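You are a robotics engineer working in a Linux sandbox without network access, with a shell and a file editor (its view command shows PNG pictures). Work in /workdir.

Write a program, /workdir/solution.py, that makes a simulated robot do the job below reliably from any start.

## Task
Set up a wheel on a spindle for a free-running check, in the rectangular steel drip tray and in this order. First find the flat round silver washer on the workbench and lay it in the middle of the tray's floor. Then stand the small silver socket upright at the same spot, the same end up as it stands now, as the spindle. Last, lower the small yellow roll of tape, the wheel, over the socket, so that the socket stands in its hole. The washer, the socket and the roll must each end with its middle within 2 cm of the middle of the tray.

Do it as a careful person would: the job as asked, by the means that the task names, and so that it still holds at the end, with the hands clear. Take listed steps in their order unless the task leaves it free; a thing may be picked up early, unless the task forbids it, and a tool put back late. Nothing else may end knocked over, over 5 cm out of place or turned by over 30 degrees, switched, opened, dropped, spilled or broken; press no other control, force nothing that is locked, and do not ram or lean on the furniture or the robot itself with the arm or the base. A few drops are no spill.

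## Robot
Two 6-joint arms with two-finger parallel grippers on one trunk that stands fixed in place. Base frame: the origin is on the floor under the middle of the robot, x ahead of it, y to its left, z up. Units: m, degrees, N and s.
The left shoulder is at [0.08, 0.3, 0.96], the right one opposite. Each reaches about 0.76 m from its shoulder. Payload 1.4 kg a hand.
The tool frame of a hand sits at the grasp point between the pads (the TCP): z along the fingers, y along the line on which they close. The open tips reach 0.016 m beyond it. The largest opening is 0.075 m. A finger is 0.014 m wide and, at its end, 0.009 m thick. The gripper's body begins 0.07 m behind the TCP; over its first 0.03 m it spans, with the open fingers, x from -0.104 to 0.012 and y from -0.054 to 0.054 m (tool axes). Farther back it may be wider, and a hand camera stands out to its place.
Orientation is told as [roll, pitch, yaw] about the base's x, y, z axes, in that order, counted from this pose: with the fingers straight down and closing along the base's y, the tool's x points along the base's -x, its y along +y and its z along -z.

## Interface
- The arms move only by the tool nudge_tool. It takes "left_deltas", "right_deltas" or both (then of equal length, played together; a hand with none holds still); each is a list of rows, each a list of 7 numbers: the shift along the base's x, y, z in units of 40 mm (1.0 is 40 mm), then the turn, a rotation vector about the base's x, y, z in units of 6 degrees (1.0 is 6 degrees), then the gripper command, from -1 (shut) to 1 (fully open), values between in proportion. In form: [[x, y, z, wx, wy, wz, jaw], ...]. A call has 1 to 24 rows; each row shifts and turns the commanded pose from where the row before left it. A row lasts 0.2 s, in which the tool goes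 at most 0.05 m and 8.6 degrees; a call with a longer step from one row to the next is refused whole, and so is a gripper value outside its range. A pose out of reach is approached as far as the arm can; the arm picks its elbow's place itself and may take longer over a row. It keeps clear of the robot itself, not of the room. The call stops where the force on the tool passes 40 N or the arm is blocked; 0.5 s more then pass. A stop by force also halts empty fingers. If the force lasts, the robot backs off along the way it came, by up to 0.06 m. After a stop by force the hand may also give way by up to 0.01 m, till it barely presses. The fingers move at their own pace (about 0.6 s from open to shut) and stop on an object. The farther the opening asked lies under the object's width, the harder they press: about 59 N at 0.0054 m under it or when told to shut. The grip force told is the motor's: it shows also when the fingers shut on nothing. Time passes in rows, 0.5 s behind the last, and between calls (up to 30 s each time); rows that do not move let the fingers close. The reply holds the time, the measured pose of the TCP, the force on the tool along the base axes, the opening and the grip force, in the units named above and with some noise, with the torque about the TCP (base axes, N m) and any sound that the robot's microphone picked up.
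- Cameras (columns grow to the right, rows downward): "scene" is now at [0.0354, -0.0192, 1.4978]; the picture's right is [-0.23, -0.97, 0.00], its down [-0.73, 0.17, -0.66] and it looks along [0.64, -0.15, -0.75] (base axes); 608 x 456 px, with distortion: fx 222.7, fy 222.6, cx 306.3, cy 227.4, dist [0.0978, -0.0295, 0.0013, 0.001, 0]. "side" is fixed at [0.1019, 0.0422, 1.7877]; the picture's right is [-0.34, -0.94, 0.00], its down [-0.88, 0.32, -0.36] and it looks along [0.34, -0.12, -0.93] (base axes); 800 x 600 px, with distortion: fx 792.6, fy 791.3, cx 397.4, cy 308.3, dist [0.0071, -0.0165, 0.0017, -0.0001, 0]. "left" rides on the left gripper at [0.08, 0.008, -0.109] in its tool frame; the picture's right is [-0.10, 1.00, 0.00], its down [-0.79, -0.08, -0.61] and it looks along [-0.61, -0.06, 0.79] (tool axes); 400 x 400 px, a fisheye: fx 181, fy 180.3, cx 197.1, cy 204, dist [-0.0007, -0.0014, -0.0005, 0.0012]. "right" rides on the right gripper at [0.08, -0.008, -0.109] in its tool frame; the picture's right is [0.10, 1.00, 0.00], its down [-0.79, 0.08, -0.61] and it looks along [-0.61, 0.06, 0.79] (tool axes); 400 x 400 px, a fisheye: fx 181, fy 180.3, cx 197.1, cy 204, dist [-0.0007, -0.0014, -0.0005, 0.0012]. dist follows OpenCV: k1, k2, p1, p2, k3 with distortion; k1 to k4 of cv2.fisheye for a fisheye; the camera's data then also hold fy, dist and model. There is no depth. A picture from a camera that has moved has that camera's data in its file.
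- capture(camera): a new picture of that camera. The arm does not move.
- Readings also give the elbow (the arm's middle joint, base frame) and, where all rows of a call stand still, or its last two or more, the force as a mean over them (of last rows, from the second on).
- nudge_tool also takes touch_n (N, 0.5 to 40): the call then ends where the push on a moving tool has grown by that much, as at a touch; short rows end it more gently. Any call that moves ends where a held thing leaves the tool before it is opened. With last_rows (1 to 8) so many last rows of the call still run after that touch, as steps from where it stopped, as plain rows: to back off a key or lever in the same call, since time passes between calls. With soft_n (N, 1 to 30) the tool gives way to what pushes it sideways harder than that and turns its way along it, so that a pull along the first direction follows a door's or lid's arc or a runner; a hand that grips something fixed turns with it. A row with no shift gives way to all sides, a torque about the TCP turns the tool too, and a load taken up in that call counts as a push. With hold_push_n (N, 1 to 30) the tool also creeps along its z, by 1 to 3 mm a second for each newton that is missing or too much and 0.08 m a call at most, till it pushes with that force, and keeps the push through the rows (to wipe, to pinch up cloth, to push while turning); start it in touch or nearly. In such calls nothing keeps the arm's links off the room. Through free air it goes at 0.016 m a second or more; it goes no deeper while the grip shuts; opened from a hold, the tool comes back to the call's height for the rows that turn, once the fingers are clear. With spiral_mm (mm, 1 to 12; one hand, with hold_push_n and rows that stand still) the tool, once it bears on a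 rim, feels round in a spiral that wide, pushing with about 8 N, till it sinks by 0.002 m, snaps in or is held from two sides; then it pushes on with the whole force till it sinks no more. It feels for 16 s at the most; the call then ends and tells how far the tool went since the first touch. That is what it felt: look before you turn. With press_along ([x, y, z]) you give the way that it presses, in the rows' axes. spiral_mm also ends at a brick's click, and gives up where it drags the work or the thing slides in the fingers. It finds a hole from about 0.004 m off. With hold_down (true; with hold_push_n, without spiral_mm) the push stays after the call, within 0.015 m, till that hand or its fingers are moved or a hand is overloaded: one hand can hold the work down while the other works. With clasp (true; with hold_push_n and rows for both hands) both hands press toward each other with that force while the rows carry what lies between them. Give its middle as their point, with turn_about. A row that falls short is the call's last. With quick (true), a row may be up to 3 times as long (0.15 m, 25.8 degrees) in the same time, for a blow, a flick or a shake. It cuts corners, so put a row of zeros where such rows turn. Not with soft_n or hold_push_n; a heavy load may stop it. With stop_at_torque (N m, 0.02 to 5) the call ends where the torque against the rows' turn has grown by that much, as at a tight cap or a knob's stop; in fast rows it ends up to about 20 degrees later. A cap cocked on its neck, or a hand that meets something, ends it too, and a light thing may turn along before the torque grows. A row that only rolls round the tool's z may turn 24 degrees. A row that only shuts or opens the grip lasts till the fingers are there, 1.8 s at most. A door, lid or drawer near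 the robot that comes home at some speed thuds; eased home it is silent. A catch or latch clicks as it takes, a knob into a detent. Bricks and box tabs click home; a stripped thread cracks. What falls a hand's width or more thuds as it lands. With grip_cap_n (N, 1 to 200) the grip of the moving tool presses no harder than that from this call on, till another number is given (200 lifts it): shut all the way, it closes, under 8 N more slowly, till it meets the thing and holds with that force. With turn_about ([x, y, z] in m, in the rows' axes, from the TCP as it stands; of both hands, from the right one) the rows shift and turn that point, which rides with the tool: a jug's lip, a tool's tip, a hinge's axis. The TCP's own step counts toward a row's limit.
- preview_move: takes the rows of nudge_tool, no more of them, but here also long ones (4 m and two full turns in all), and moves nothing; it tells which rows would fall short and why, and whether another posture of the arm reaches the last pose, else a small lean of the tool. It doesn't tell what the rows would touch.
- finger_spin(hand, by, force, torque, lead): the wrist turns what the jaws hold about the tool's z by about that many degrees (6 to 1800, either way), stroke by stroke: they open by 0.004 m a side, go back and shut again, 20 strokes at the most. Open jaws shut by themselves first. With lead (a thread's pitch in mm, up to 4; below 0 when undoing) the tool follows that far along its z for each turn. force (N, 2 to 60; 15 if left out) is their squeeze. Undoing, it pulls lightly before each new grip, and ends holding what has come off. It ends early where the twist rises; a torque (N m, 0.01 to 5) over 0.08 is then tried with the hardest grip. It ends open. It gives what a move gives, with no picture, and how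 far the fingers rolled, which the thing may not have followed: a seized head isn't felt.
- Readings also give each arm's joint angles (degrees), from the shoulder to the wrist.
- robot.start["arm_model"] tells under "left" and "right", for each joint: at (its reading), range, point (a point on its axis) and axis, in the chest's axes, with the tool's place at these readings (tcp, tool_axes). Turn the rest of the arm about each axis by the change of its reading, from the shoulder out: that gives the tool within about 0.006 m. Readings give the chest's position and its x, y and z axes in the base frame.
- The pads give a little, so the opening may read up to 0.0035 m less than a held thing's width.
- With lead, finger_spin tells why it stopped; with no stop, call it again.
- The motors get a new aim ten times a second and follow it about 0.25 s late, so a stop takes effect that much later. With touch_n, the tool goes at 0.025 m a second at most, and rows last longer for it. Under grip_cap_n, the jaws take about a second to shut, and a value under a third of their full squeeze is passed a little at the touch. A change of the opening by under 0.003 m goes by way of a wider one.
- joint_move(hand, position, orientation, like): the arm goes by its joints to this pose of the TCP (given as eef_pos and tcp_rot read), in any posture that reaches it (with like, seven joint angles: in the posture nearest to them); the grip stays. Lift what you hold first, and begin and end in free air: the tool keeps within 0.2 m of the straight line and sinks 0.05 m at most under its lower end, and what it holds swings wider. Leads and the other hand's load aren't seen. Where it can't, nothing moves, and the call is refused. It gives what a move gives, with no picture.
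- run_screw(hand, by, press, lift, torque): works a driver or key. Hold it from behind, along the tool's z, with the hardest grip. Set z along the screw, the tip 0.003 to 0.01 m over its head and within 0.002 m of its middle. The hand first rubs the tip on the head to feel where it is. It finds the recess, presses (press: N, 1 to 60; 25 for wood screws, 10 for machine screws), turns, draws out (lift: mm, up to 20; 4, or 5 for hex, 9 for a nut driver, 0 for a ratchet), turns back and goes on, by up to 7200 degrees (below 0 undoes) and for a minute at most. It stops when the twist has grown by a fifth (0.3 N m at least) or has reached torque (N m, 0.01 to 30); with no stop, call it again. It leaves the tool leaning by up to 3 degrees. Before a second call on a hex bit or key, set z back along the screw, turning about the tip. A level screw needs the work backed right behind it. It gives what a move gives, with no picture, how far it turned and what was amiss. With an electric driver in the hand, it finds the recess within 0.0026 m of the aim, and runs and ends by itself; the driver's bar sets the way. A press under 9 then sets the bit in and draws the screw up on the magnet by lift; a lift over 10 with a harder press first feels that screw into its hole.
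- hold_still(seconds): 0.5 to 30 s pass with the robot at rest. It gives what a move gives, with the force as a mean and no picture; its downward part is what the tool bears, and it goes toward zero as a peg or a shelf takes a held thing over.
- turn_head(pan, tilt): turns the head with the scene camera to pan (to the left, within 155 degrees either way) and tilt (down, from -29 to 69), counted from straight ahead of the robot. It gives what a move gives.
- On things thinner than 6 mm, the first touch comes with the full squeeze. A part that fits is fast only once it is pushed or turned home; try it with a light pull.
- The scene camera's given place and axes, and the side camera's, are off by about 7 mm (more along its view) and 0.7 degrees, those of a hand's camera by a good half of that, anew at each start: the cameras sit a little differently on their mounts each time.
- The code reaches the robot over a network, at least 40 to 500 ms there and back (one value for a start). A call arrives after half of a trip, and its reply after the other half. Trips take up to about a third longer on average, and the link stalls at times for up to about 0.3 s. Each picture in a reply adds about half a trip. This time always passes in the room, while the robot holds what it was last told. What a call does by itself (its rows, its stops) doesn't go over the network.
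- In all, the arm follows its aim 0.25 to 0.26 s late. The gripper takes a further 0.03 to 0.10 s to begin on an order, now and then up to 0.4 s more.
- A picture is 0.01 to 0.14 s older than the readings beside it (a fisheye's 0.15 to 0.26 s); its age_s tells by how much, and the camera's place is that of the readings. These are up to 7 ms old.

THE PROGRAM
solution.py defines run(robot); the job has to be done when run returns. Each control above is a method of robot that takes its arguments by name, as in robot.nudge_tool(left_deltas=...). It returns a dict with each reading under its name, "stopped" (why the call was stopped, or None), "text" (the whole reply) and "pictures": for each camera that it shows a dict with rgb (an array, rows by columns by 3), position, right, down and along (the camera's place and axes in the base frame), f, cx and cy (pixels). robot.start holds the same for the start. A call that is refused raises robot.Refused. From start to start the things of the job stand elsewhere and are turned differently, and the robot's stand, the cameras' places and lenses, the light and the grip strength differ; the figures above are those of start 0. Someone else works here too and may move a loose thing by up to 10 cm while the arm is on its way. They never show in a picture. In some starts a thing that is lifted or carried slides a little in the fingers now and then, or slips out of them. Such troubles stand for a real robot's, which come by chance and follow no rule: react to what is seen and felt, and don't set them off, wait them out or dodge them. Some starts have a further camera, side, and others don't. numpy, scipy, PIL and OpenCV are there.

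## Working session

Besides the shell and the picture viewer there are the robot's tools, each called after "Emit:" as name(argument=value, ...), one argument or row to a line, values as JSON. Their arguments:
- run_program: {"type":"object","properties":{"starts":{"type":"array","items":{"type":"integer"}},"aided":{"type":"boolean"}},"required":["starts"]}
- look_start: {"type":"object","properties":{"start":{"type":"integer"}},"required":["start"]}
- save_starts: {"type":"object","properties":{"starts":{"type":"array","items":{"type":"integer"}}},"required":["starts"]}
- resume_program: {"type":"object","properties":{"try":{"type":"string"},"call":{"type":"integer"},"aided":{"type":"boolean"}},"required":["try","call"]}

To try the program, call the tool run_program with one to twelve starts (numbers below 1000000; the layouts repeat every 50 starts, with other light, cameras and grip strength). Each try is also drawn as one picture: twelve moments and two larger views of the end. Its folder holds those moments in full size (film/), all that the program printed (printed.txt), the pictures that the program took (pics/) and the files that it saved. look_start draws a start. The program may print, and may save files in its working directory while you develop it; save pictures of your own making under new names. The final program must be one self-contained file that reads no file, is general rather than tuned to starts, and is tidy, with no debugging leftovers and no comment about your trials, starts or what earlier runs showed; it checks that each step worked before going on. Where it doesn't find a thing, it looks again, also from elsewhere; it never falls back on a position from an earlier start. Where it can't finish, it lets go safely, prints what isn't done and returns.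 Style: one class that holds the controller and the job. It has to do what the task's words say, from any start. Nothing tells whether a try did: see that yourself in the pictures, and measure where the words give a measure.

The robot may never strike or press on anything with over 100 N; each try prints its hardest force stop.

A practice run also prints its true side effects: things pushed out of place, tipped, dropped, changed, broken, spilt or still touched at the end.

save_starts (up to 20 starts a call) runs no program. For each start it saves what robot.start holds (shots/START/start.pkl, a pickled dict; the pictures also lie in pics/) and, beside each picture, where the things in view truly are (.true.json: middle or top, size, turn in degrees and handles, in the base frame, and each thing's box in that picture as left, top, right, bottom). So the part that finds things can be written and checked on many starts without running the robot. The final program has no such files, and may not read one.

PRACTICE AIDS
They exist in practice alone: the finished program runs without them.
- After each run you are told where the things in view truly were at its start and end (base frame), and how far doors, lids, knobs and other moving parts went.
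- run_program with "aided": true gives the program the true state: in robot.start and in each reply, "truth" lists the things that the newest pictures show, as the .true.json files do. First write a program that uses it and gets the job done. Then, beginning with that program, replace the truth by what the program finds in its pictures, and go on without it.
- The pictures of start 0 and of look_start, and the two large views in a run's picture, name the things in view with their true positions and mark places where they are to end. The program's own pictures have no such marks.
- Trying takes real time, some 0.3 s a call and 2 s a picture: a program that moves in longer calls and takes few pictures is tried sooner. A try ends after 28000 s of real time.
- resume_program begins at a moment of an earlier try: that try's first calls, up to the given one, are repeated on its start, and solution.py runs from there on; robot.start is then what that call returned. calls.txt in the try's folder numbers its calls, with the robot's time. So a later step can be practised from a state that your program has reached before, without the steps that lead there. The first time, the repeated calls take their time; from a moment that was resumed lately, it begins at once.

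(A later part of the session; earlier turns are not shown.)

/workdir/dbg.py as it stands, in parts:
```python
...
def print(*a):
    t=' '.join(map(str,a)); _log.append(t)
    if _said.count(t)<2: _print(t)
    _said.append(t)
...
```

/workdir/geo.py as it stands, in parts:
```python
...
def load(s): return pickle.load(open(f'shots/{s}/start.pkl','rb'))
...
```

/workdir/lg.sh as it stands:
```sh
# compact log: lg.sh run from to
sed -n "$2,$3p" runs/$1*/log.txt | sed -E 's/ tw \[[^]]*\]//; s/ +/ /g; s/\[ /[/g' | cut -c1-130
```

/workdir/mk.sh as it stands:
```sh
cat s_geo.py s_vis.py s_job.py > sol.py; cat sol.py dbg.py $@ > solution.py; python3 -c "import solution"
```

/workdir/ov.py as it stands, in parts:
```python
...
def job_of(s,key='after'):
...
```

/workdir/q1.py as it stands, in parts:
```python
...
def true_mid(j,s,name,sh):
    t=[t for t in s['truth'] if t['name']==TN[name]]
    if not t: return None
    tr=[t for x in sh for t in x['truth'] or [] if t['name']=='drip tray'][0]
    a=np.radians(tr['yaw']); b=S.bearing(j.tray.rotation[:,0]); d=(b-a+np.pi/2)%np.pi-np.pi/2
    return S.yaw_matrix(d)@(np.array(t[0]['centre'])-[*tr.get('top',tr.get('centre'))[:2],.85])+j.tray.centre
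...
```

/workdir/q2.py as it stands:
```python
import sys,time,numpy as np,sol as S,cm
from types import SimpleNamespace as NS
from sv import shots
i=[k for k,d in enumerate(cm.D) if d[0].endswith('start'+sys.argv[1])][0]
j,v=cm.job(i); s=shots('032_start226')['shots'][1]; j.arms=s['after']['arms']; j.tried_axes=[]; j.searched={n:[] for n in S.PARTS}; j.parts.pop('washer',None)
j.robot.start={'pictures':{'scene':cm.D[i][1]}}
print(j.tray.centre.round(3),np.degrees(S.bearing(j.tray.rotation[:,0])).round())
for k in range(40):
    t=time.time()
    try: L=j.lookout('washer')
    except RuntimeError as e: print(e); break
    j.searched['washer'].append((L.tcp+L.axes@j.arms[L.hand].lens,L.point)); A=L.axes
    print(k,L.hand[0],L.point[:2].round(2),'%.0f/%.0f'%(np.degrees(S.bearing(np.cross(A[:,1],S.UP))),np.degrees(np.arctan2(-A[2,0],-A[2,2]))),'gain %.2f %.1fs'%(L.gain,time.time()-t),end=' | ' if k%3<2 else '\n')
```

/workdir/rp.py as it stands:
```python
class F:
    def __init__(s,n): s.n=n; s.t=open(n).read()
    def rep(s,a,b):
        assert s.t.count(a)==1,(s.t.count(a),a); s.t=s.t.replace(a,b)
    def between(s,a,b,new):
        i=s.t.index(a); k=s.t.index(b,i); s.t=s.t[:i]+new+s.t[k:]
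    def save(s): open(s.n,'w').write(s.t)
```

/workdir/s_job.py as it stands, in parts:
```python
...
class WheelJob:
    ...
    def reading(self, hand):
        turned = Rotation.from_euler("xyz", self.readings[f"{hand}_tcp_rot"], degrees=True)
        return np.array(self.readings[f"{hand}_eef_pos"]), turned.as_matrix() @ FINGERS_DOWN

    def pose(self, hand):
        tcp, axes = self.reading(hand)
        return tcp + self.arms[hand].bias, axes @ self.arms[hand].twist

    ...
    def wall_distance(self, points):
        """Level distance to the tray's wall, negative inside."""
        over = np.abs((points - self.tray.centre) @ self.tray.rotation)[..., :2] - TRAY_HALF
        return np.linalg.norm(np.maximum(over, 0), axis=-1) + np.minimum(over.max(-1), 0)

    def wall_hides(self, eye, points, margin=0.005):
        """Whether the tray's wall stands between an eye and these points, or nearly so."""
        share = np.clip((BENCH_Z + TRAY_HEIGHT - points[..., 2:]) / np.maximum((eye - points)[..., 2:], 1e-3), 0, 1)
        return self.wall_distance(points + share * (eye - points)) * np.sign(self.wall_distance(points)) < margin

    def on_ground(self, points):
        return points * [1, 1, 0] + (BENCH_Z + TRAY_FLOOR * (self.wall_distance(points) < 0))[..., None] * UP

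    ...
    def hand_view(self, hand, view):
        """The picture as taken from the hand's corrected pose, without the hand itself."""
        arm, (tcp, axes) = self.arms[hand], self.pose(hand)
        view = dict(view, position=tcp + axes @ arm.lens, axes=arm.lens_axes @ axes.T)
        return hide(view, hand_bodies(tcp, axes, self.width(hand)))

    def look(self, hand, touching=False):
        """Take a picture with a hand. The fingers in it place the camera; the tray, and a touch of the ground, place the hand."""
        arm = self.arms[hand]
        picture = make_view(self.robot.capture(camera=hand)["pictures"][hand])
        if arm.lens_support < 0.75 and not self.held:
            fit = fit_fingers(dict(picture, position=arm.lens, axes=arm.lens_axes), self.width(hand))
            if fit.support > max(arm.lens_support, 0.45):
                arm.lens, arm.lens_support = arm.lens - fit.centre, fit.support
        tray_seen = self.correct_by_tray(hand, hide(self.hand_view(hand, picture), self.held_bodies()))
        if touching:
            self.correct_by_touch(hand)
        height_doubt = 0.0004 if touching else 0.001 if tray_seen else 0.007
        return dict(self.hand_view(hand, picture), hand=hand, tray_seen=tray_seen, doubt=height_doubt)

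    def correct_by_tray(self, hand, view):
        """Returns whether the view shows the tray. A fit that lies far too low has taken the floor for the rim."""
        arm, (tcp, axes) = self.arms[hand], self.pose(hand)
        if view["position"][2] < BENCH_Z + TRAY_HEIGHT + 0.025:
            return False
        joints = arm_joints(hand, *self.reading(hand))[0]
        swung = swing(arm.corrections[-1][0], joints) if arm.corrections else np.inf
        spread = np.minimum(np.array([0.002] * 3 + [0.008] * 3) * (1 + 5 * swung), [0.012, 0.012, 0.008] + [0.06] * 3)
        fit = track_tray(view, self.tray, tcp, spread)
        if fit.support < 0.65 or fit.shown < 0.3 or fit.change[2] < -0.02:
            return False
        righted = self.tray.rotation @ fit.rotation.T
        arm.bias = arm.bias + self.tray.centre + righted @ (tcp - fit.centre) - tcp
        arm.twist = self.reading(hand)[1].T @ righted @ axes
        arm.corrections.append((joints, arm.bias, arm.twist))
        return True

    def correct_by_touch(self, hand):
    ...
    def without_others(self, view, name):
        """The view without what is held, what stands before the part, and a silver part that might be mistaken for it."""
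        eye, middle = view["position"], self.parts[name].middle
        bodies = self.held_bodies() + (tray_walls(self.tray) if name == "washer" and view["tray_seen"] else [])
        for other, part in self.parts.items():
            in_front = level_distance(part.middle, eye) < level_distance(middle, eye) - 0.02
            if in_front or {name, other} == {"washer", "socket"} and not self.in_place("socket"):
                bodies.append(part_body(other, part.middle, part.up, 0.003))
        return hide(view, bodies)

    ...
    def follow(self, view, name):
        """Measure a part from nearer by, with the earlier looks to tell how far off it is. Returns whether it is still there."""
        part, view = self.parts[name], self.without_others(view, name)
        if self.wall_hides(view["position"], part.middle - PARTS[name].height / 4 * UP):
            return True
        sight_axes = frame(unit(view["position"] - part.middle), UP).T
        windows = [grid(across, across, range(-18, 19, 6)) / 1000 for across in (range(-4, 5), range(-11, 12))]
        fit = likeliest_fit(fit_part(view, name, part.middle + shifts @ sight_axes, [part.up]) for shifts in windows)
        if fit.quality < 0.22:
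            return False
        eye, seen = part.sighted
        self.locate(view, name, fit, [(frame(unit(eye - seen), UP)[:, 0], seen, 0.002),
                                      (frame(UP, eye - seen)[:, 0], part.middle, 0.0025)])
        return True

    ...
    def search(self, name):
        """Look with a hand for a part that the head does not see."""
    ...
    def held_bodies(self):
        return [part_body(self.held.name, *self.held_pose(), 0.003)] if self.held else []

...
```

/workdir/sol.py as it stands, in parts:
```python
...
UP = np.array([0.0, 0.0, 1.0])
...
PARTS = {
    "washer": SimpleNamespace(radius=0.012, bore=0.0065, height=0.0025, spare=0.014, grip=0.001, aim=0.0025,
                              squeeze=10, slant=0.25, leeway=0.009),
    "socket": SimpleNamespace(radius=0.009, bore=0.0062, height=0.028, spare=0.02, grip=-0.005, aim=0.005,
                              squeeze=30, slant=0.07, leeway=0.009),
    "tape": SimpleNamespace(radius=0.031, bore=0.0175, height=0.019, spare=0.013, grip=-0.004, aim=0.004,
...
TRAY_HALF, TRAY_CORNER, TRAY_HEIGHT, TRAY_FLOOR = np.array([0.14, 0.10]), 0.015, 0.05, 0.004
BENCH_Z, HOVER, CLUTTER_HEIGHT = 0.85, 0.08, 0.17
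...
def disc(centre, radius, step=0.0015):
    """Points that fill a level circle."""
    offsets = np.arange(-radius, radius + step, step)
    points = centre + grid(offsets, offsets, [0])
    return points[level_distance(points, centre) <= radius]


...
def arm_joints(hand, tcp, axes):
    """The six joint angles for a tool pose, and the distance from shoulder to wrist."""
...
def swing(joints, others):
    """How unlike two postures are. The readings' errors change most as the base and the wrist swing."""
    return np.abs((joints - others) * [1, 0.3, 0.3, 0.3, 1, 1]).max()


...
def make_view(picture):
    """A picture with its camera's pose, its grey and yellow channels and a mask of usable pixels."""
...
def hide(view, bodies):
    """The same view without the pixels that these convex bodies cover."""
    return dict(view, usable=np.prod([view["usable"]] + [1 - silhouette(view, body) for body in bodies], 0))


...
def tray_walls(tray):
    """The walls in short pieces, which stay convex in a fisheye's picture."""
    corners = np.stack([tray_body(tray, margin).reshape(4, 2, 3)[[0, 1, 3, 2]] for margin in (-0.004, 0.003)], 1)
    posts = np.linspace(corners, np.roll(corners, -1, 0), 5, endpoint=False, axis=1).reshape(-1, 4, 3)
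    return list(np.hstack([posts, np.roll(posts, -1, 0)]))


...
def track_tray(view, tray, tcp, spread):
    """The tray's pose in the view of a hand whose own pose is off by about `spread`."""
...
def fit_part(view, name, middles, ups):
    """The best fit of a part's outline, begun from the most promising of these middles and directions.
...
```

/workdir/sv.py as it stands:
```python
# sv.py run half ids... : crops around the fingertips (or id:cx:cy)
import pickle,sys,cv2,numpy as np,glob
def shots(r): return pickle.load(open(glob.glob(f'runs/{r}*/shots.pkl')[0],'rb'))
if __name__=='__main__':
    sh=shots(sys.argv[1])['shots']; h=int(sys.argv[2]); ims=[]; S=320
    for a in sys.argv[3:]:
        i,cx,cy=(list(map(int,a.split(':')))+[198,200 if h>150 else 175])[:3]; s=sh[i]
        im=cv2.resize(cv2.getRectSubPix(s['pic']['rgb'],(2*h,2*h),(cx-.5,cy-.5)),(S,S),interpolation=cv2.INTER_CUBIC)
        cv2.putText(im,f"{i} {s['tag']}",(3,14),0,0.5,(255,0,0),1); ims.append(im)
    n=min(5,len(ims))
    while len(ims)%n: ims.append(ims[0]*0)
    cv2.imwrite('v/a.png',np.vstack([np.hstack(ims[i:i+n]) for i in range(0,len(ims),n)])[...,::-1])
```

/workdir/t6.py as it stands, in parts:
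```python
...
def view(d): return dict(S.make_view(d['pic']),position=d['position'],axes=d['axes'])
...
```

```bash
cd /workdir && sh lg.sh 033_start223 1 400 | sed -n '/dropped/,$p' | grep 'washer r0\|washer \[' | cut -c1-100 | head -24
```

```text
[36] washer r0.015 q 0.08 0.16 NONE [519.3 -201.6 855.2] err [-130.8 78.4 4.2] tilt 0
[39] washer r0.04 q 0.12 0.18 NONE [519.3 -201.6 855.2] err [-130.8 78.4 4.2] tilt 0
[48] washer r0.04 q 0.14 0.23 NONE [520.0 -385.0 851.2] err [-130.8 -99.1 0.2] tilt 0
[57] washer r0.04 q 0.14 0.20 NONE [520.0 -115.0 855.2] err [-129.6 159.2 4.2] tilt 0
[66] washer r0.04 q 0.10 0.11 NONE [655.0 -340.0 851.2] err [4.2 -59.9 0.2] tilt 0
[75] washer r0.04 q 0.13 0.21 NONE [520.0 -25.0 851.2] err [-131.4 260.8 0.2] tilt 0
[84] washer r0.04 q 0.08 0.16 NONE [520.0 -250.0 855.2] err [-129.7 24.0 4.2] tilt 0
[93] washer r0.04 q 0.16 0.22 NONE [385.0 -205.0 851.2] err [-264.8 74.6 0.2] tilt 0
[101] washer r0.04 q 0.16 0.42 [591.7 -8.6 851.2] err [-59.6 276.6 0.2] tilt 0
[104] washer r0.04 q 0.12 0.21 NONE [591.7 -8.6 851.2] err [-59.6 276.6 0.2] tilt 0
[107] washer r0.04 q 0.11 0.25 NONE [591.7 -8.6 851.2] err [-59.6 276.6 0.2] tilt 0
[116] washer r0.04 q 0.08 0.21 NONE [520.0 155.0 851.2] err [-130.0 429.0 0.2] tilt 0
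[125] washer r0.04 q 0.07 0.20 NONE [655.0 200.0 851.2] err [4.9 479.9 0.2] tilt 0
[135] washer r0.04 q 0.09 0.08 NONE [565.0 380.0 851.2] err [-85.9 665.9 0.2] tilt 0
[144] washer r0.04 q 0.15 0.15 NONE [430.0 -25.0 851.2] err [-219.9 249.1 0.2] tilt 0
[154] washer r0.04 q 0.06 0.13 NONE [610.0 -160.0 855.2] err [-40.5 120.1 4.2] tilt 0
[162] washer r0.04 q 0.11 0.16 NONE [655.0 380.0 851.2] err [4.1 665.6 0.2] tilt 0
[172] washer r0.04 q 0.08 0.19 NONE [520.0 515.0 851.2] err [-130.0 789.4 0.2] tilt 0
[182] washer r0.04 q 0.08 0.14 NONE [520.0 -160.0 855.2] err [-130.9 120.2 4.2] tilt 0
[191] washer r0.04 q 0.24 0.22 NONE [565.0 -565.0 851.2] err [-86.1 -279.3 0.2] tilt 0
[200] washer r0.04 q 0.07 0.12 NONE [475.0 155.0 851.2] err [-174.5 429.2 0.2] tilt 0
[208] washer r0.04 q 0.08 0.10 NONE [655.0 110.0 851.2] err [5.3 389.9 0.2] tilt 0
[218] washer r0.04 q 0.15 0.24 NONE [430.0 -385.0 851.2] err [-221.2 -99.2 0.2] tilt 0
[226] washer r0.04 q 0.13 0.18 NONE [610.0 -70.0 855.2] err [-39.9 204.1 4.2] tilt 0
```

```bash
cd /workdir && grep -n "^\[ 66\]" runs/033_start223/log.txt | head -2 | cut -c1-140; python3 ov.py 1.35 033_start273 6 8 17 033_start223 $(grep "^\[ 66\] #" runs/033_start223/log.txt | sed -E 's/.*#([0-9]+).*/\1/')  033_start273 13 14
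```

```text
46:[ 66] #17 r [ 641.7 -345.0  940.1] b [ 18.2   0.7   5.4] tw [ 0.1 -1.7 -0.5] w 38.3 tray 0.86 0.50 
47:[ 66]     washer r0.04 q 0.10 0.11 NONE [ 655.0 -340.0  851.2]  err [  4.2 -59.9   0.2] tilt 0
```

View /workdir/v/a.png

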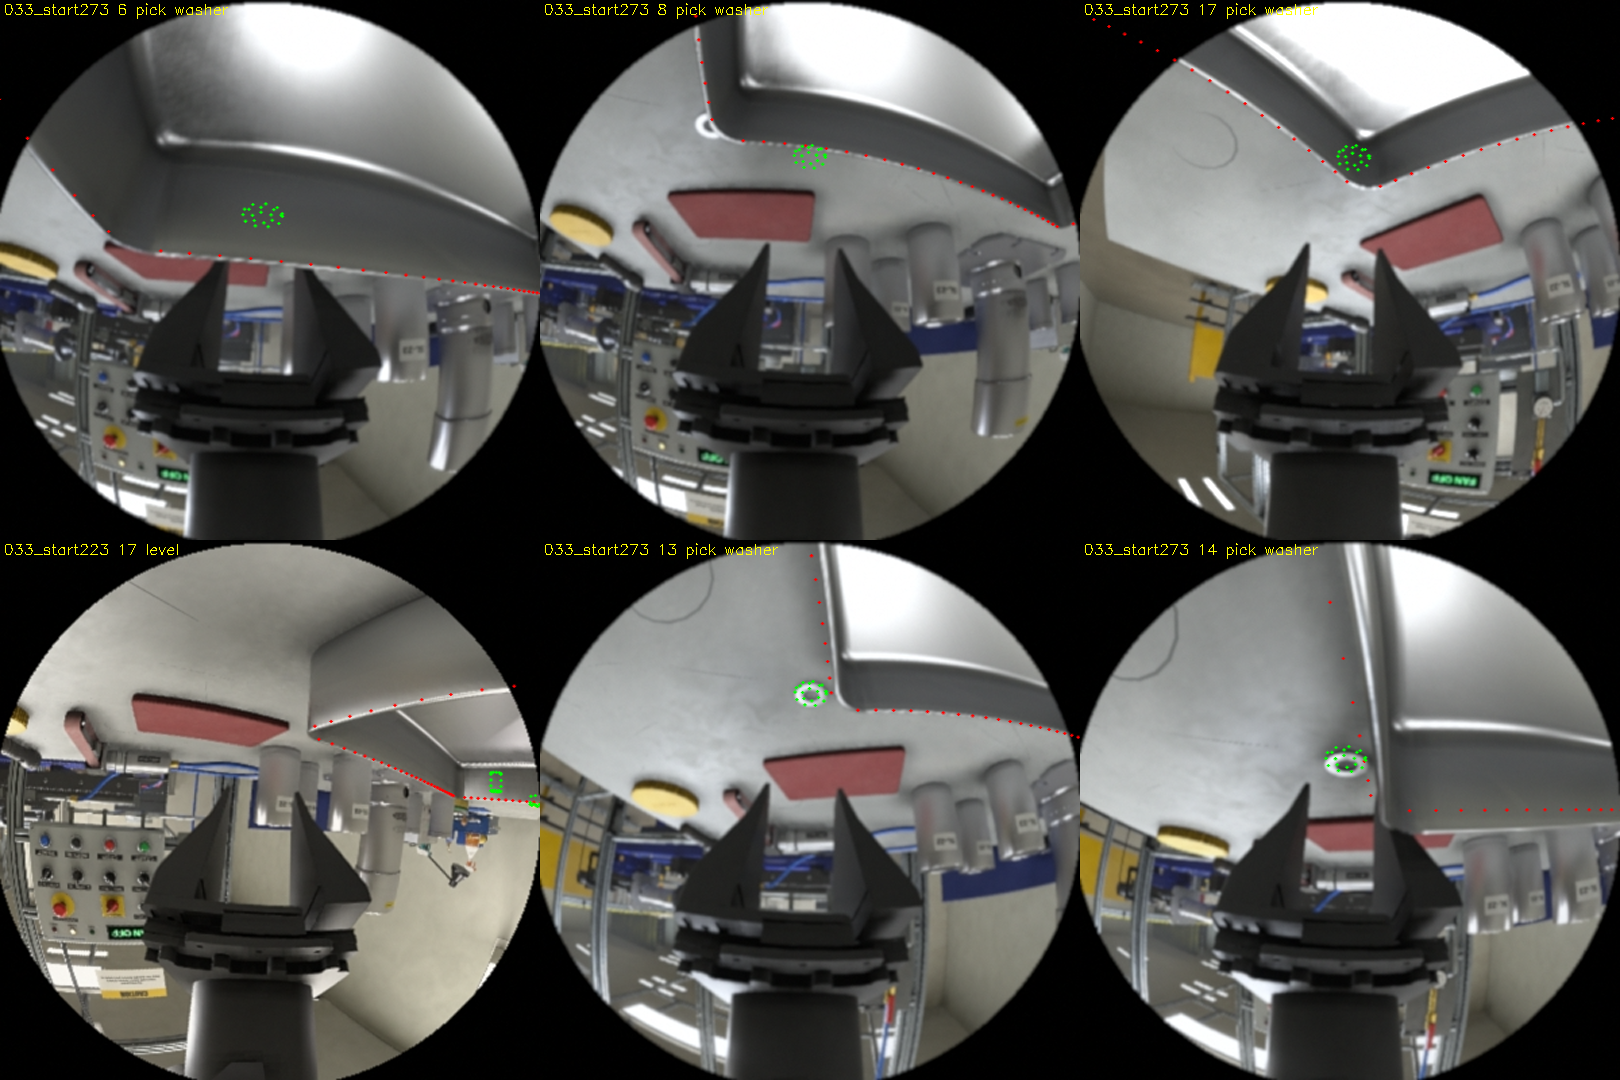

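```bash
cd /workdir && cat > q3.py <<'EOF'
# partial tray fits: does applying them improve the part's error?
import sys,glob,re,pickle,copy,numpy as np,sol as S,ov,q1
np.set_printoptions(precision=1,suppress=True,linewidth=200,sign=' ',floatmode='fixed')
out=[]
for d in sorted(glob.glob('runs/0*'))[:]:
    if d<'runs/024' : continue
    L=open(d+'/log.txt').read().split('\n'); ids=[]
    for l in L:
        m=re.search(r'#(\d+) .* tray ([\d.]+) ([\d.]+)',l)
        if m and 0.05<float(m[3])<0.3 and float(m[2])>0.55: ids.append(int(m[1]))
    if not ids: continue
    sh=pickle.load(open(d+'/shots.pkl','rb'))['shots']
    tr=[t for x in sh for t in x['truth'] or [] if t['name']=='drip tray']
    if np.abs(np.array(tr[0].get('top',tr[0].get('centre'))[:2])-tr[-1].get('top',tr[-1].get('centre'))[:2]).max()>0.002: continue
    for k in ids[:6]:
        s=sh[k]; name=s['tag'].split()[-1]
        if not s['tag'].startswith('pick') or s['before']['held']: continue
        j=ov.job_of(s,'before'); h=s['cam']; m=q1.true_mid(j,s,name,sh)
        if m is None: continue
        arm=j.arms[h]; tcp,axes=j.pose(h); v=j.hand_view(h,S.make_view(s['pic']))
        joints=S.arm_joints(h,*j.reading(h))[0]
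        swung=S.swing(arm.corrections[-1][0],joints) if arm.corrections else np.inf
        spread=np.minimum(np.array([0.002]*3+[0.008]*3)*(1+5*swung),[0.012,0.012,0.008]+[0.06]*3)
        f=S.track_tray(v,j.tray,tcp,spread)
        p=S.fit_part(v,name,np.vstack([S.disc(m+dz*S.UP,0.02,0.002) for dz in(-.008,0,.008)]),S.UPRIGHT)
        if p.quality<0.35: continue
        def hit(eye,c): return eye+(c-eye)*(m[2]-eye[2])/(c-eye)[2]-m
        R=j.tray.rotation@f.rotation.T; T=lambda x:j.tray.centre+R@(x-f.centre)
        a,b=hit(v['position'],p.centre),hit(T(v['position']),T(p.centre))
        out.append((f.shown,f.support,np.linalg.norm(a)*1e3,np.linalg.norm(b)*1e3,float(j.wall_distance(m))*1e3,d[5:],k,name))
pickle.dump(out,open('q3.pkl','wb'))
for o in sorted(out): print('%.2f %.2f  %4.1f -> %4.1f  wall %3.0f'%o[:5],*o[5:]) if abs(o[2]-o[3])>2.5 else 0
A=np.array([o[:4] for o in out])
for lo,hi in((.05,.1),(.1,.15),(.15,.2),(.2,.25),(.25,.3)):
    for s0,s1 in((.55,.75),(.75,1)):
        k=(A[:,0]>=lo)&(A[:,0]<hi)&(A[:,1]>=s0)&(A[:,1]<s1)
        if k.any(): print(lo,hi,s0,k.sum(),A[k,2:].mean(0),A[k,2:].max(0))
EOF
time python3 q3.py
```

```text
0.06 0.63   8.1 ->  2.6  wall 141 025_start88 10 socket
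0.10 0.81  13.1 ->  9.3  wall 141 025_start88 9 socket
0.10 0.91  12.5 ->  9.3  wall 211 026_start117 7 washer
0.12 0.62  13.4 -> 24.8  wall 255 026_start117 14 socket
0.12 0.63   9.3 -> 18.2  wall 255 030_start167 13 socket
0.12 0.90  18.0 -> 12.3  wall 211 026_start117 6 washer
0.15 0.81  12.7 ->  6.8  wall 152 033_start179 5 washer
0.16 0.86   7.4 ->  2.5  wall 257 030_start171 14 socket
0.16 0.95   6.1 ->  2.1  wall 177 029_start157 17 socket
0.16 0.78   9.1 ->  5.7  wall 192 027_start114 15 socket
0.17 0.88  10.7 ->  7.3  wall 192 030_start164 20 socket
0.17 0.80  12.2 ->  8.3  wall 192 026_start114 11 socket
0.17 0.82  14.0 ->  8.7  wall 152 031_start179 2 washer
0.17 0.95   3.4 ->  0.6  wall  14 028_start135 56 washer
0.18 0.98   1.5 ->  8.0  wall  24 028_start133 55 socket
0.18 0.95   8.9 ->  5.5  wall 136 026_start100 41 socket
0.19 0.88  28.2 -> 10.6  wall  95 028_start131 27 socket
0.19 0.91   8.8 ->  5.5  wall  77 028_start137 47 tape
0.19 0.84  17.6 ->  6.3  wall  77 027_start120 38 tape
0.19 0.91   3.4 ->  5.9  wall 117 024_start73 56 tape
0.20 0.93   7.6 ->  5.1  wall  89 027_start126 2 washer
0.20 0.80  15.9 ->  9.8  wall 152 033_start179 2 washer
0.20 0.89  14.8 ->  5.0  wall 113 027_start124 3 washer
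0.20 0.92  14.9 ->  7.5  wall 152 027_start129 2 washer
0.20 0.93   8.5 ->  5.5  wall 132 033_start180 2 washer
0.21 0.92  22.1 -> 17.4  wall 126 030_start170 31 tape
0.21 0.90  18.9 ->  5.3  wall  95 028_start131 30 socket
0.21 0.89   6.1 ->  3.5  wall 177 029_start157 18 socket
0.22 0.94   8.5 ->  5.9  wall 132 028_start130 2 washer
0.22 0.90  20.5 -> 12.3  wall 114 025_start81 21 tape
0.22 0.91   9.9 ->  5.5  wall 192 027_start114 14 socket
0.23 0.96   1.6 ->  4.1  wall 200 026_start116 11 socket
0.25 0.96   8.4 ->  5.4  wall  98 025_start87 24 tape
0.25 0.92  10.5 ->  6.2  wall  91 025_start80 27 tape
0.26 0.94  14.2 ->  7.1  wall  91 025_start80 26 tape
0.27 0.96   9.8 ->  5.0  wall  82 024_start73 41 socket
0.27 0.90  11.5 ->  7.2  wall 192 026_start114 10 socket
0.27 0.92  11.2 ->  7.6  wall 192 030_start164 19 socket
0.27 0.94   7.9 ->  4.3  wall 211 026_start117 5 washer
0.28 0.80  14.4 ->  9.3  wall 104 025_start86 18 tape
0.29 0.93  14.1 ->  5.5  wall  95 028_start131 28 socket
0.29 0.96   6.8 ->  3.0  wall  82 024_start73 40 socket
0.05 0.1 0.55 1 [ 8.1  2.6] [ 8.1  2.6]
0.05 0.1 0.75 2 [ 12.8   9.3] [ 13.1   9.3]
0.1 0.15 0.55 2 [ 11.4  21.5] [ 13.4  24.8]
0.1 0.15 0.75 13 [ 7.7  6.9] [ 18.0  12.3]
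0.15 0.2 0.55 1 [ 9.2  9.5] [ 9.2  9.5]
0.15 0.2 0.75 34 [ 9.1  6.2] [ 28.2  15.4]
0.2 0.25 0.55 3 [ 4.2  4.1] [ 5.8  4.9]
0.2 0.25 0.75 34 [ 7.1  5.9] [ 22.1  17.4]
0.25 0.3 0.55 3 [ 2.9  2.1] [ 3.7  3.5]
0.25 0.3 0.75 29 [ 6.1  4.4] [ 14.4   9.5]
real	2m0.534s
user	1m53.280s
sys	0m5.725s
```

```bash
cd /workdir && python3 - <<'EOF'
from rp import F
j=F('s_job.py')
j.between('''        share = np.clip((BENCH_Z + TRAY_HEIGHT''','''    def on_ground''','''        below_rim = np.clip((BENCH_Z + TRAY_HEIGHT - points[..., 2:]) / np.maximum((eye - points)[..., 2:], 1e-3), 0, 1)
        distances = [self.wall_distance(points + share * below_rim * (eye - points)) for share in (0.25, 0.5, 0.75, 1)]
        return (np.sign(self.wall_distance(points)) * distances).min(0) < margin

''')
j.rep('''        if self.wall_hides(view["position"], part.middle - PARTS[name].height / 4 * UP):
            return True
''','''        hidden = self.wall_hides(view["position"], part.middle - PARTS[name].height / 4 * UP, 0.003)
''')
j.rep('''        if fit.quality < 0.22:
            return False
''','''        if fit.quality < (0.4 if hidden else 0.22):
            return hidden
''')
j.rep('''        tray_seen = self.correct_by_tray(hand, hide(self.hand_view(hand, picture), self.held_bodies()))
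''','''        tray_share = self.correct_by_tray(hand, hide(self.hand_view(hand, picture), self.held_bodies()))
''')
j.rep('''        height_doubt = 0.0004 if touching else 0.001 if tray_seen else 0.007
        return dict(self.hand_view(hand, picture), hand=hand, tray_seen=tray_seen, doubt=height_doubt)
''','''        height_doubt = 0.0004 if touching else 0.001 if tray_share > 0.3 else 0.003 if tray_share else 0.007
        return dict(self.hand_view(hand, picture), hand=hand, doubt=height_doubt, tray_seen=tray_share > 0.3,
                    walls=tray_walls(self.tray) if tray_share else [])
''')
j.rep('''"""Returns whether the view shows the tray. A fit''','''"""Returns how much of the tray the view shows. A fit''')
j.rep('''TRAY_HEIGHT + 0.025:
            return False
''','''TRAY_HEIGHT + 0.025:
            return 0
''')
j.rep('''        if fit.support < 0.65 or fit.shown < 0.3 or fit.change[2] < -0.02:
            return False
''','''        if fit.support < (0.65 if fit.shown > 0.3 else 0.77) or fit.shown < 0.15 or fit.change[2] < -0.02:
            return 0
''')
j.rep('''        arm.corrections.append((joints, arm.bias, arm.twist))
        return True
''','''        arm.corrections.append((joints, arm.bias, arm.twist))
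        return fit.shown
''')
j.rep('''(tray_walls(self.tray) if name == "washer" and view["tray_seen"] else [])''','''(view["walls"] if name == "washer" else [])''')
j.save()
EOF
sh mk.sh; python3 q2.py 73 | head -3
```

```text
[ 0.511 -0.199  0.85 ] 89.0
0 r [ 0.48 -0.16] 49/24 gain 31.68 3.6s | 1 r [ 0.52 -0.38] -10/28 gain 16.39 3.6s | 2 r [ 0.57 -0.16] 15/36 gain 6.86 3.4s
3 l [ 0.48 -0.02] -38/36 gain 5.94 3.2s | 4 r [ 0.52 -0.29] -29/28 gain 5.71 3.1s | 5 r [ 0.66 -0.43] -12/52 gain 5.54 3.4s
```

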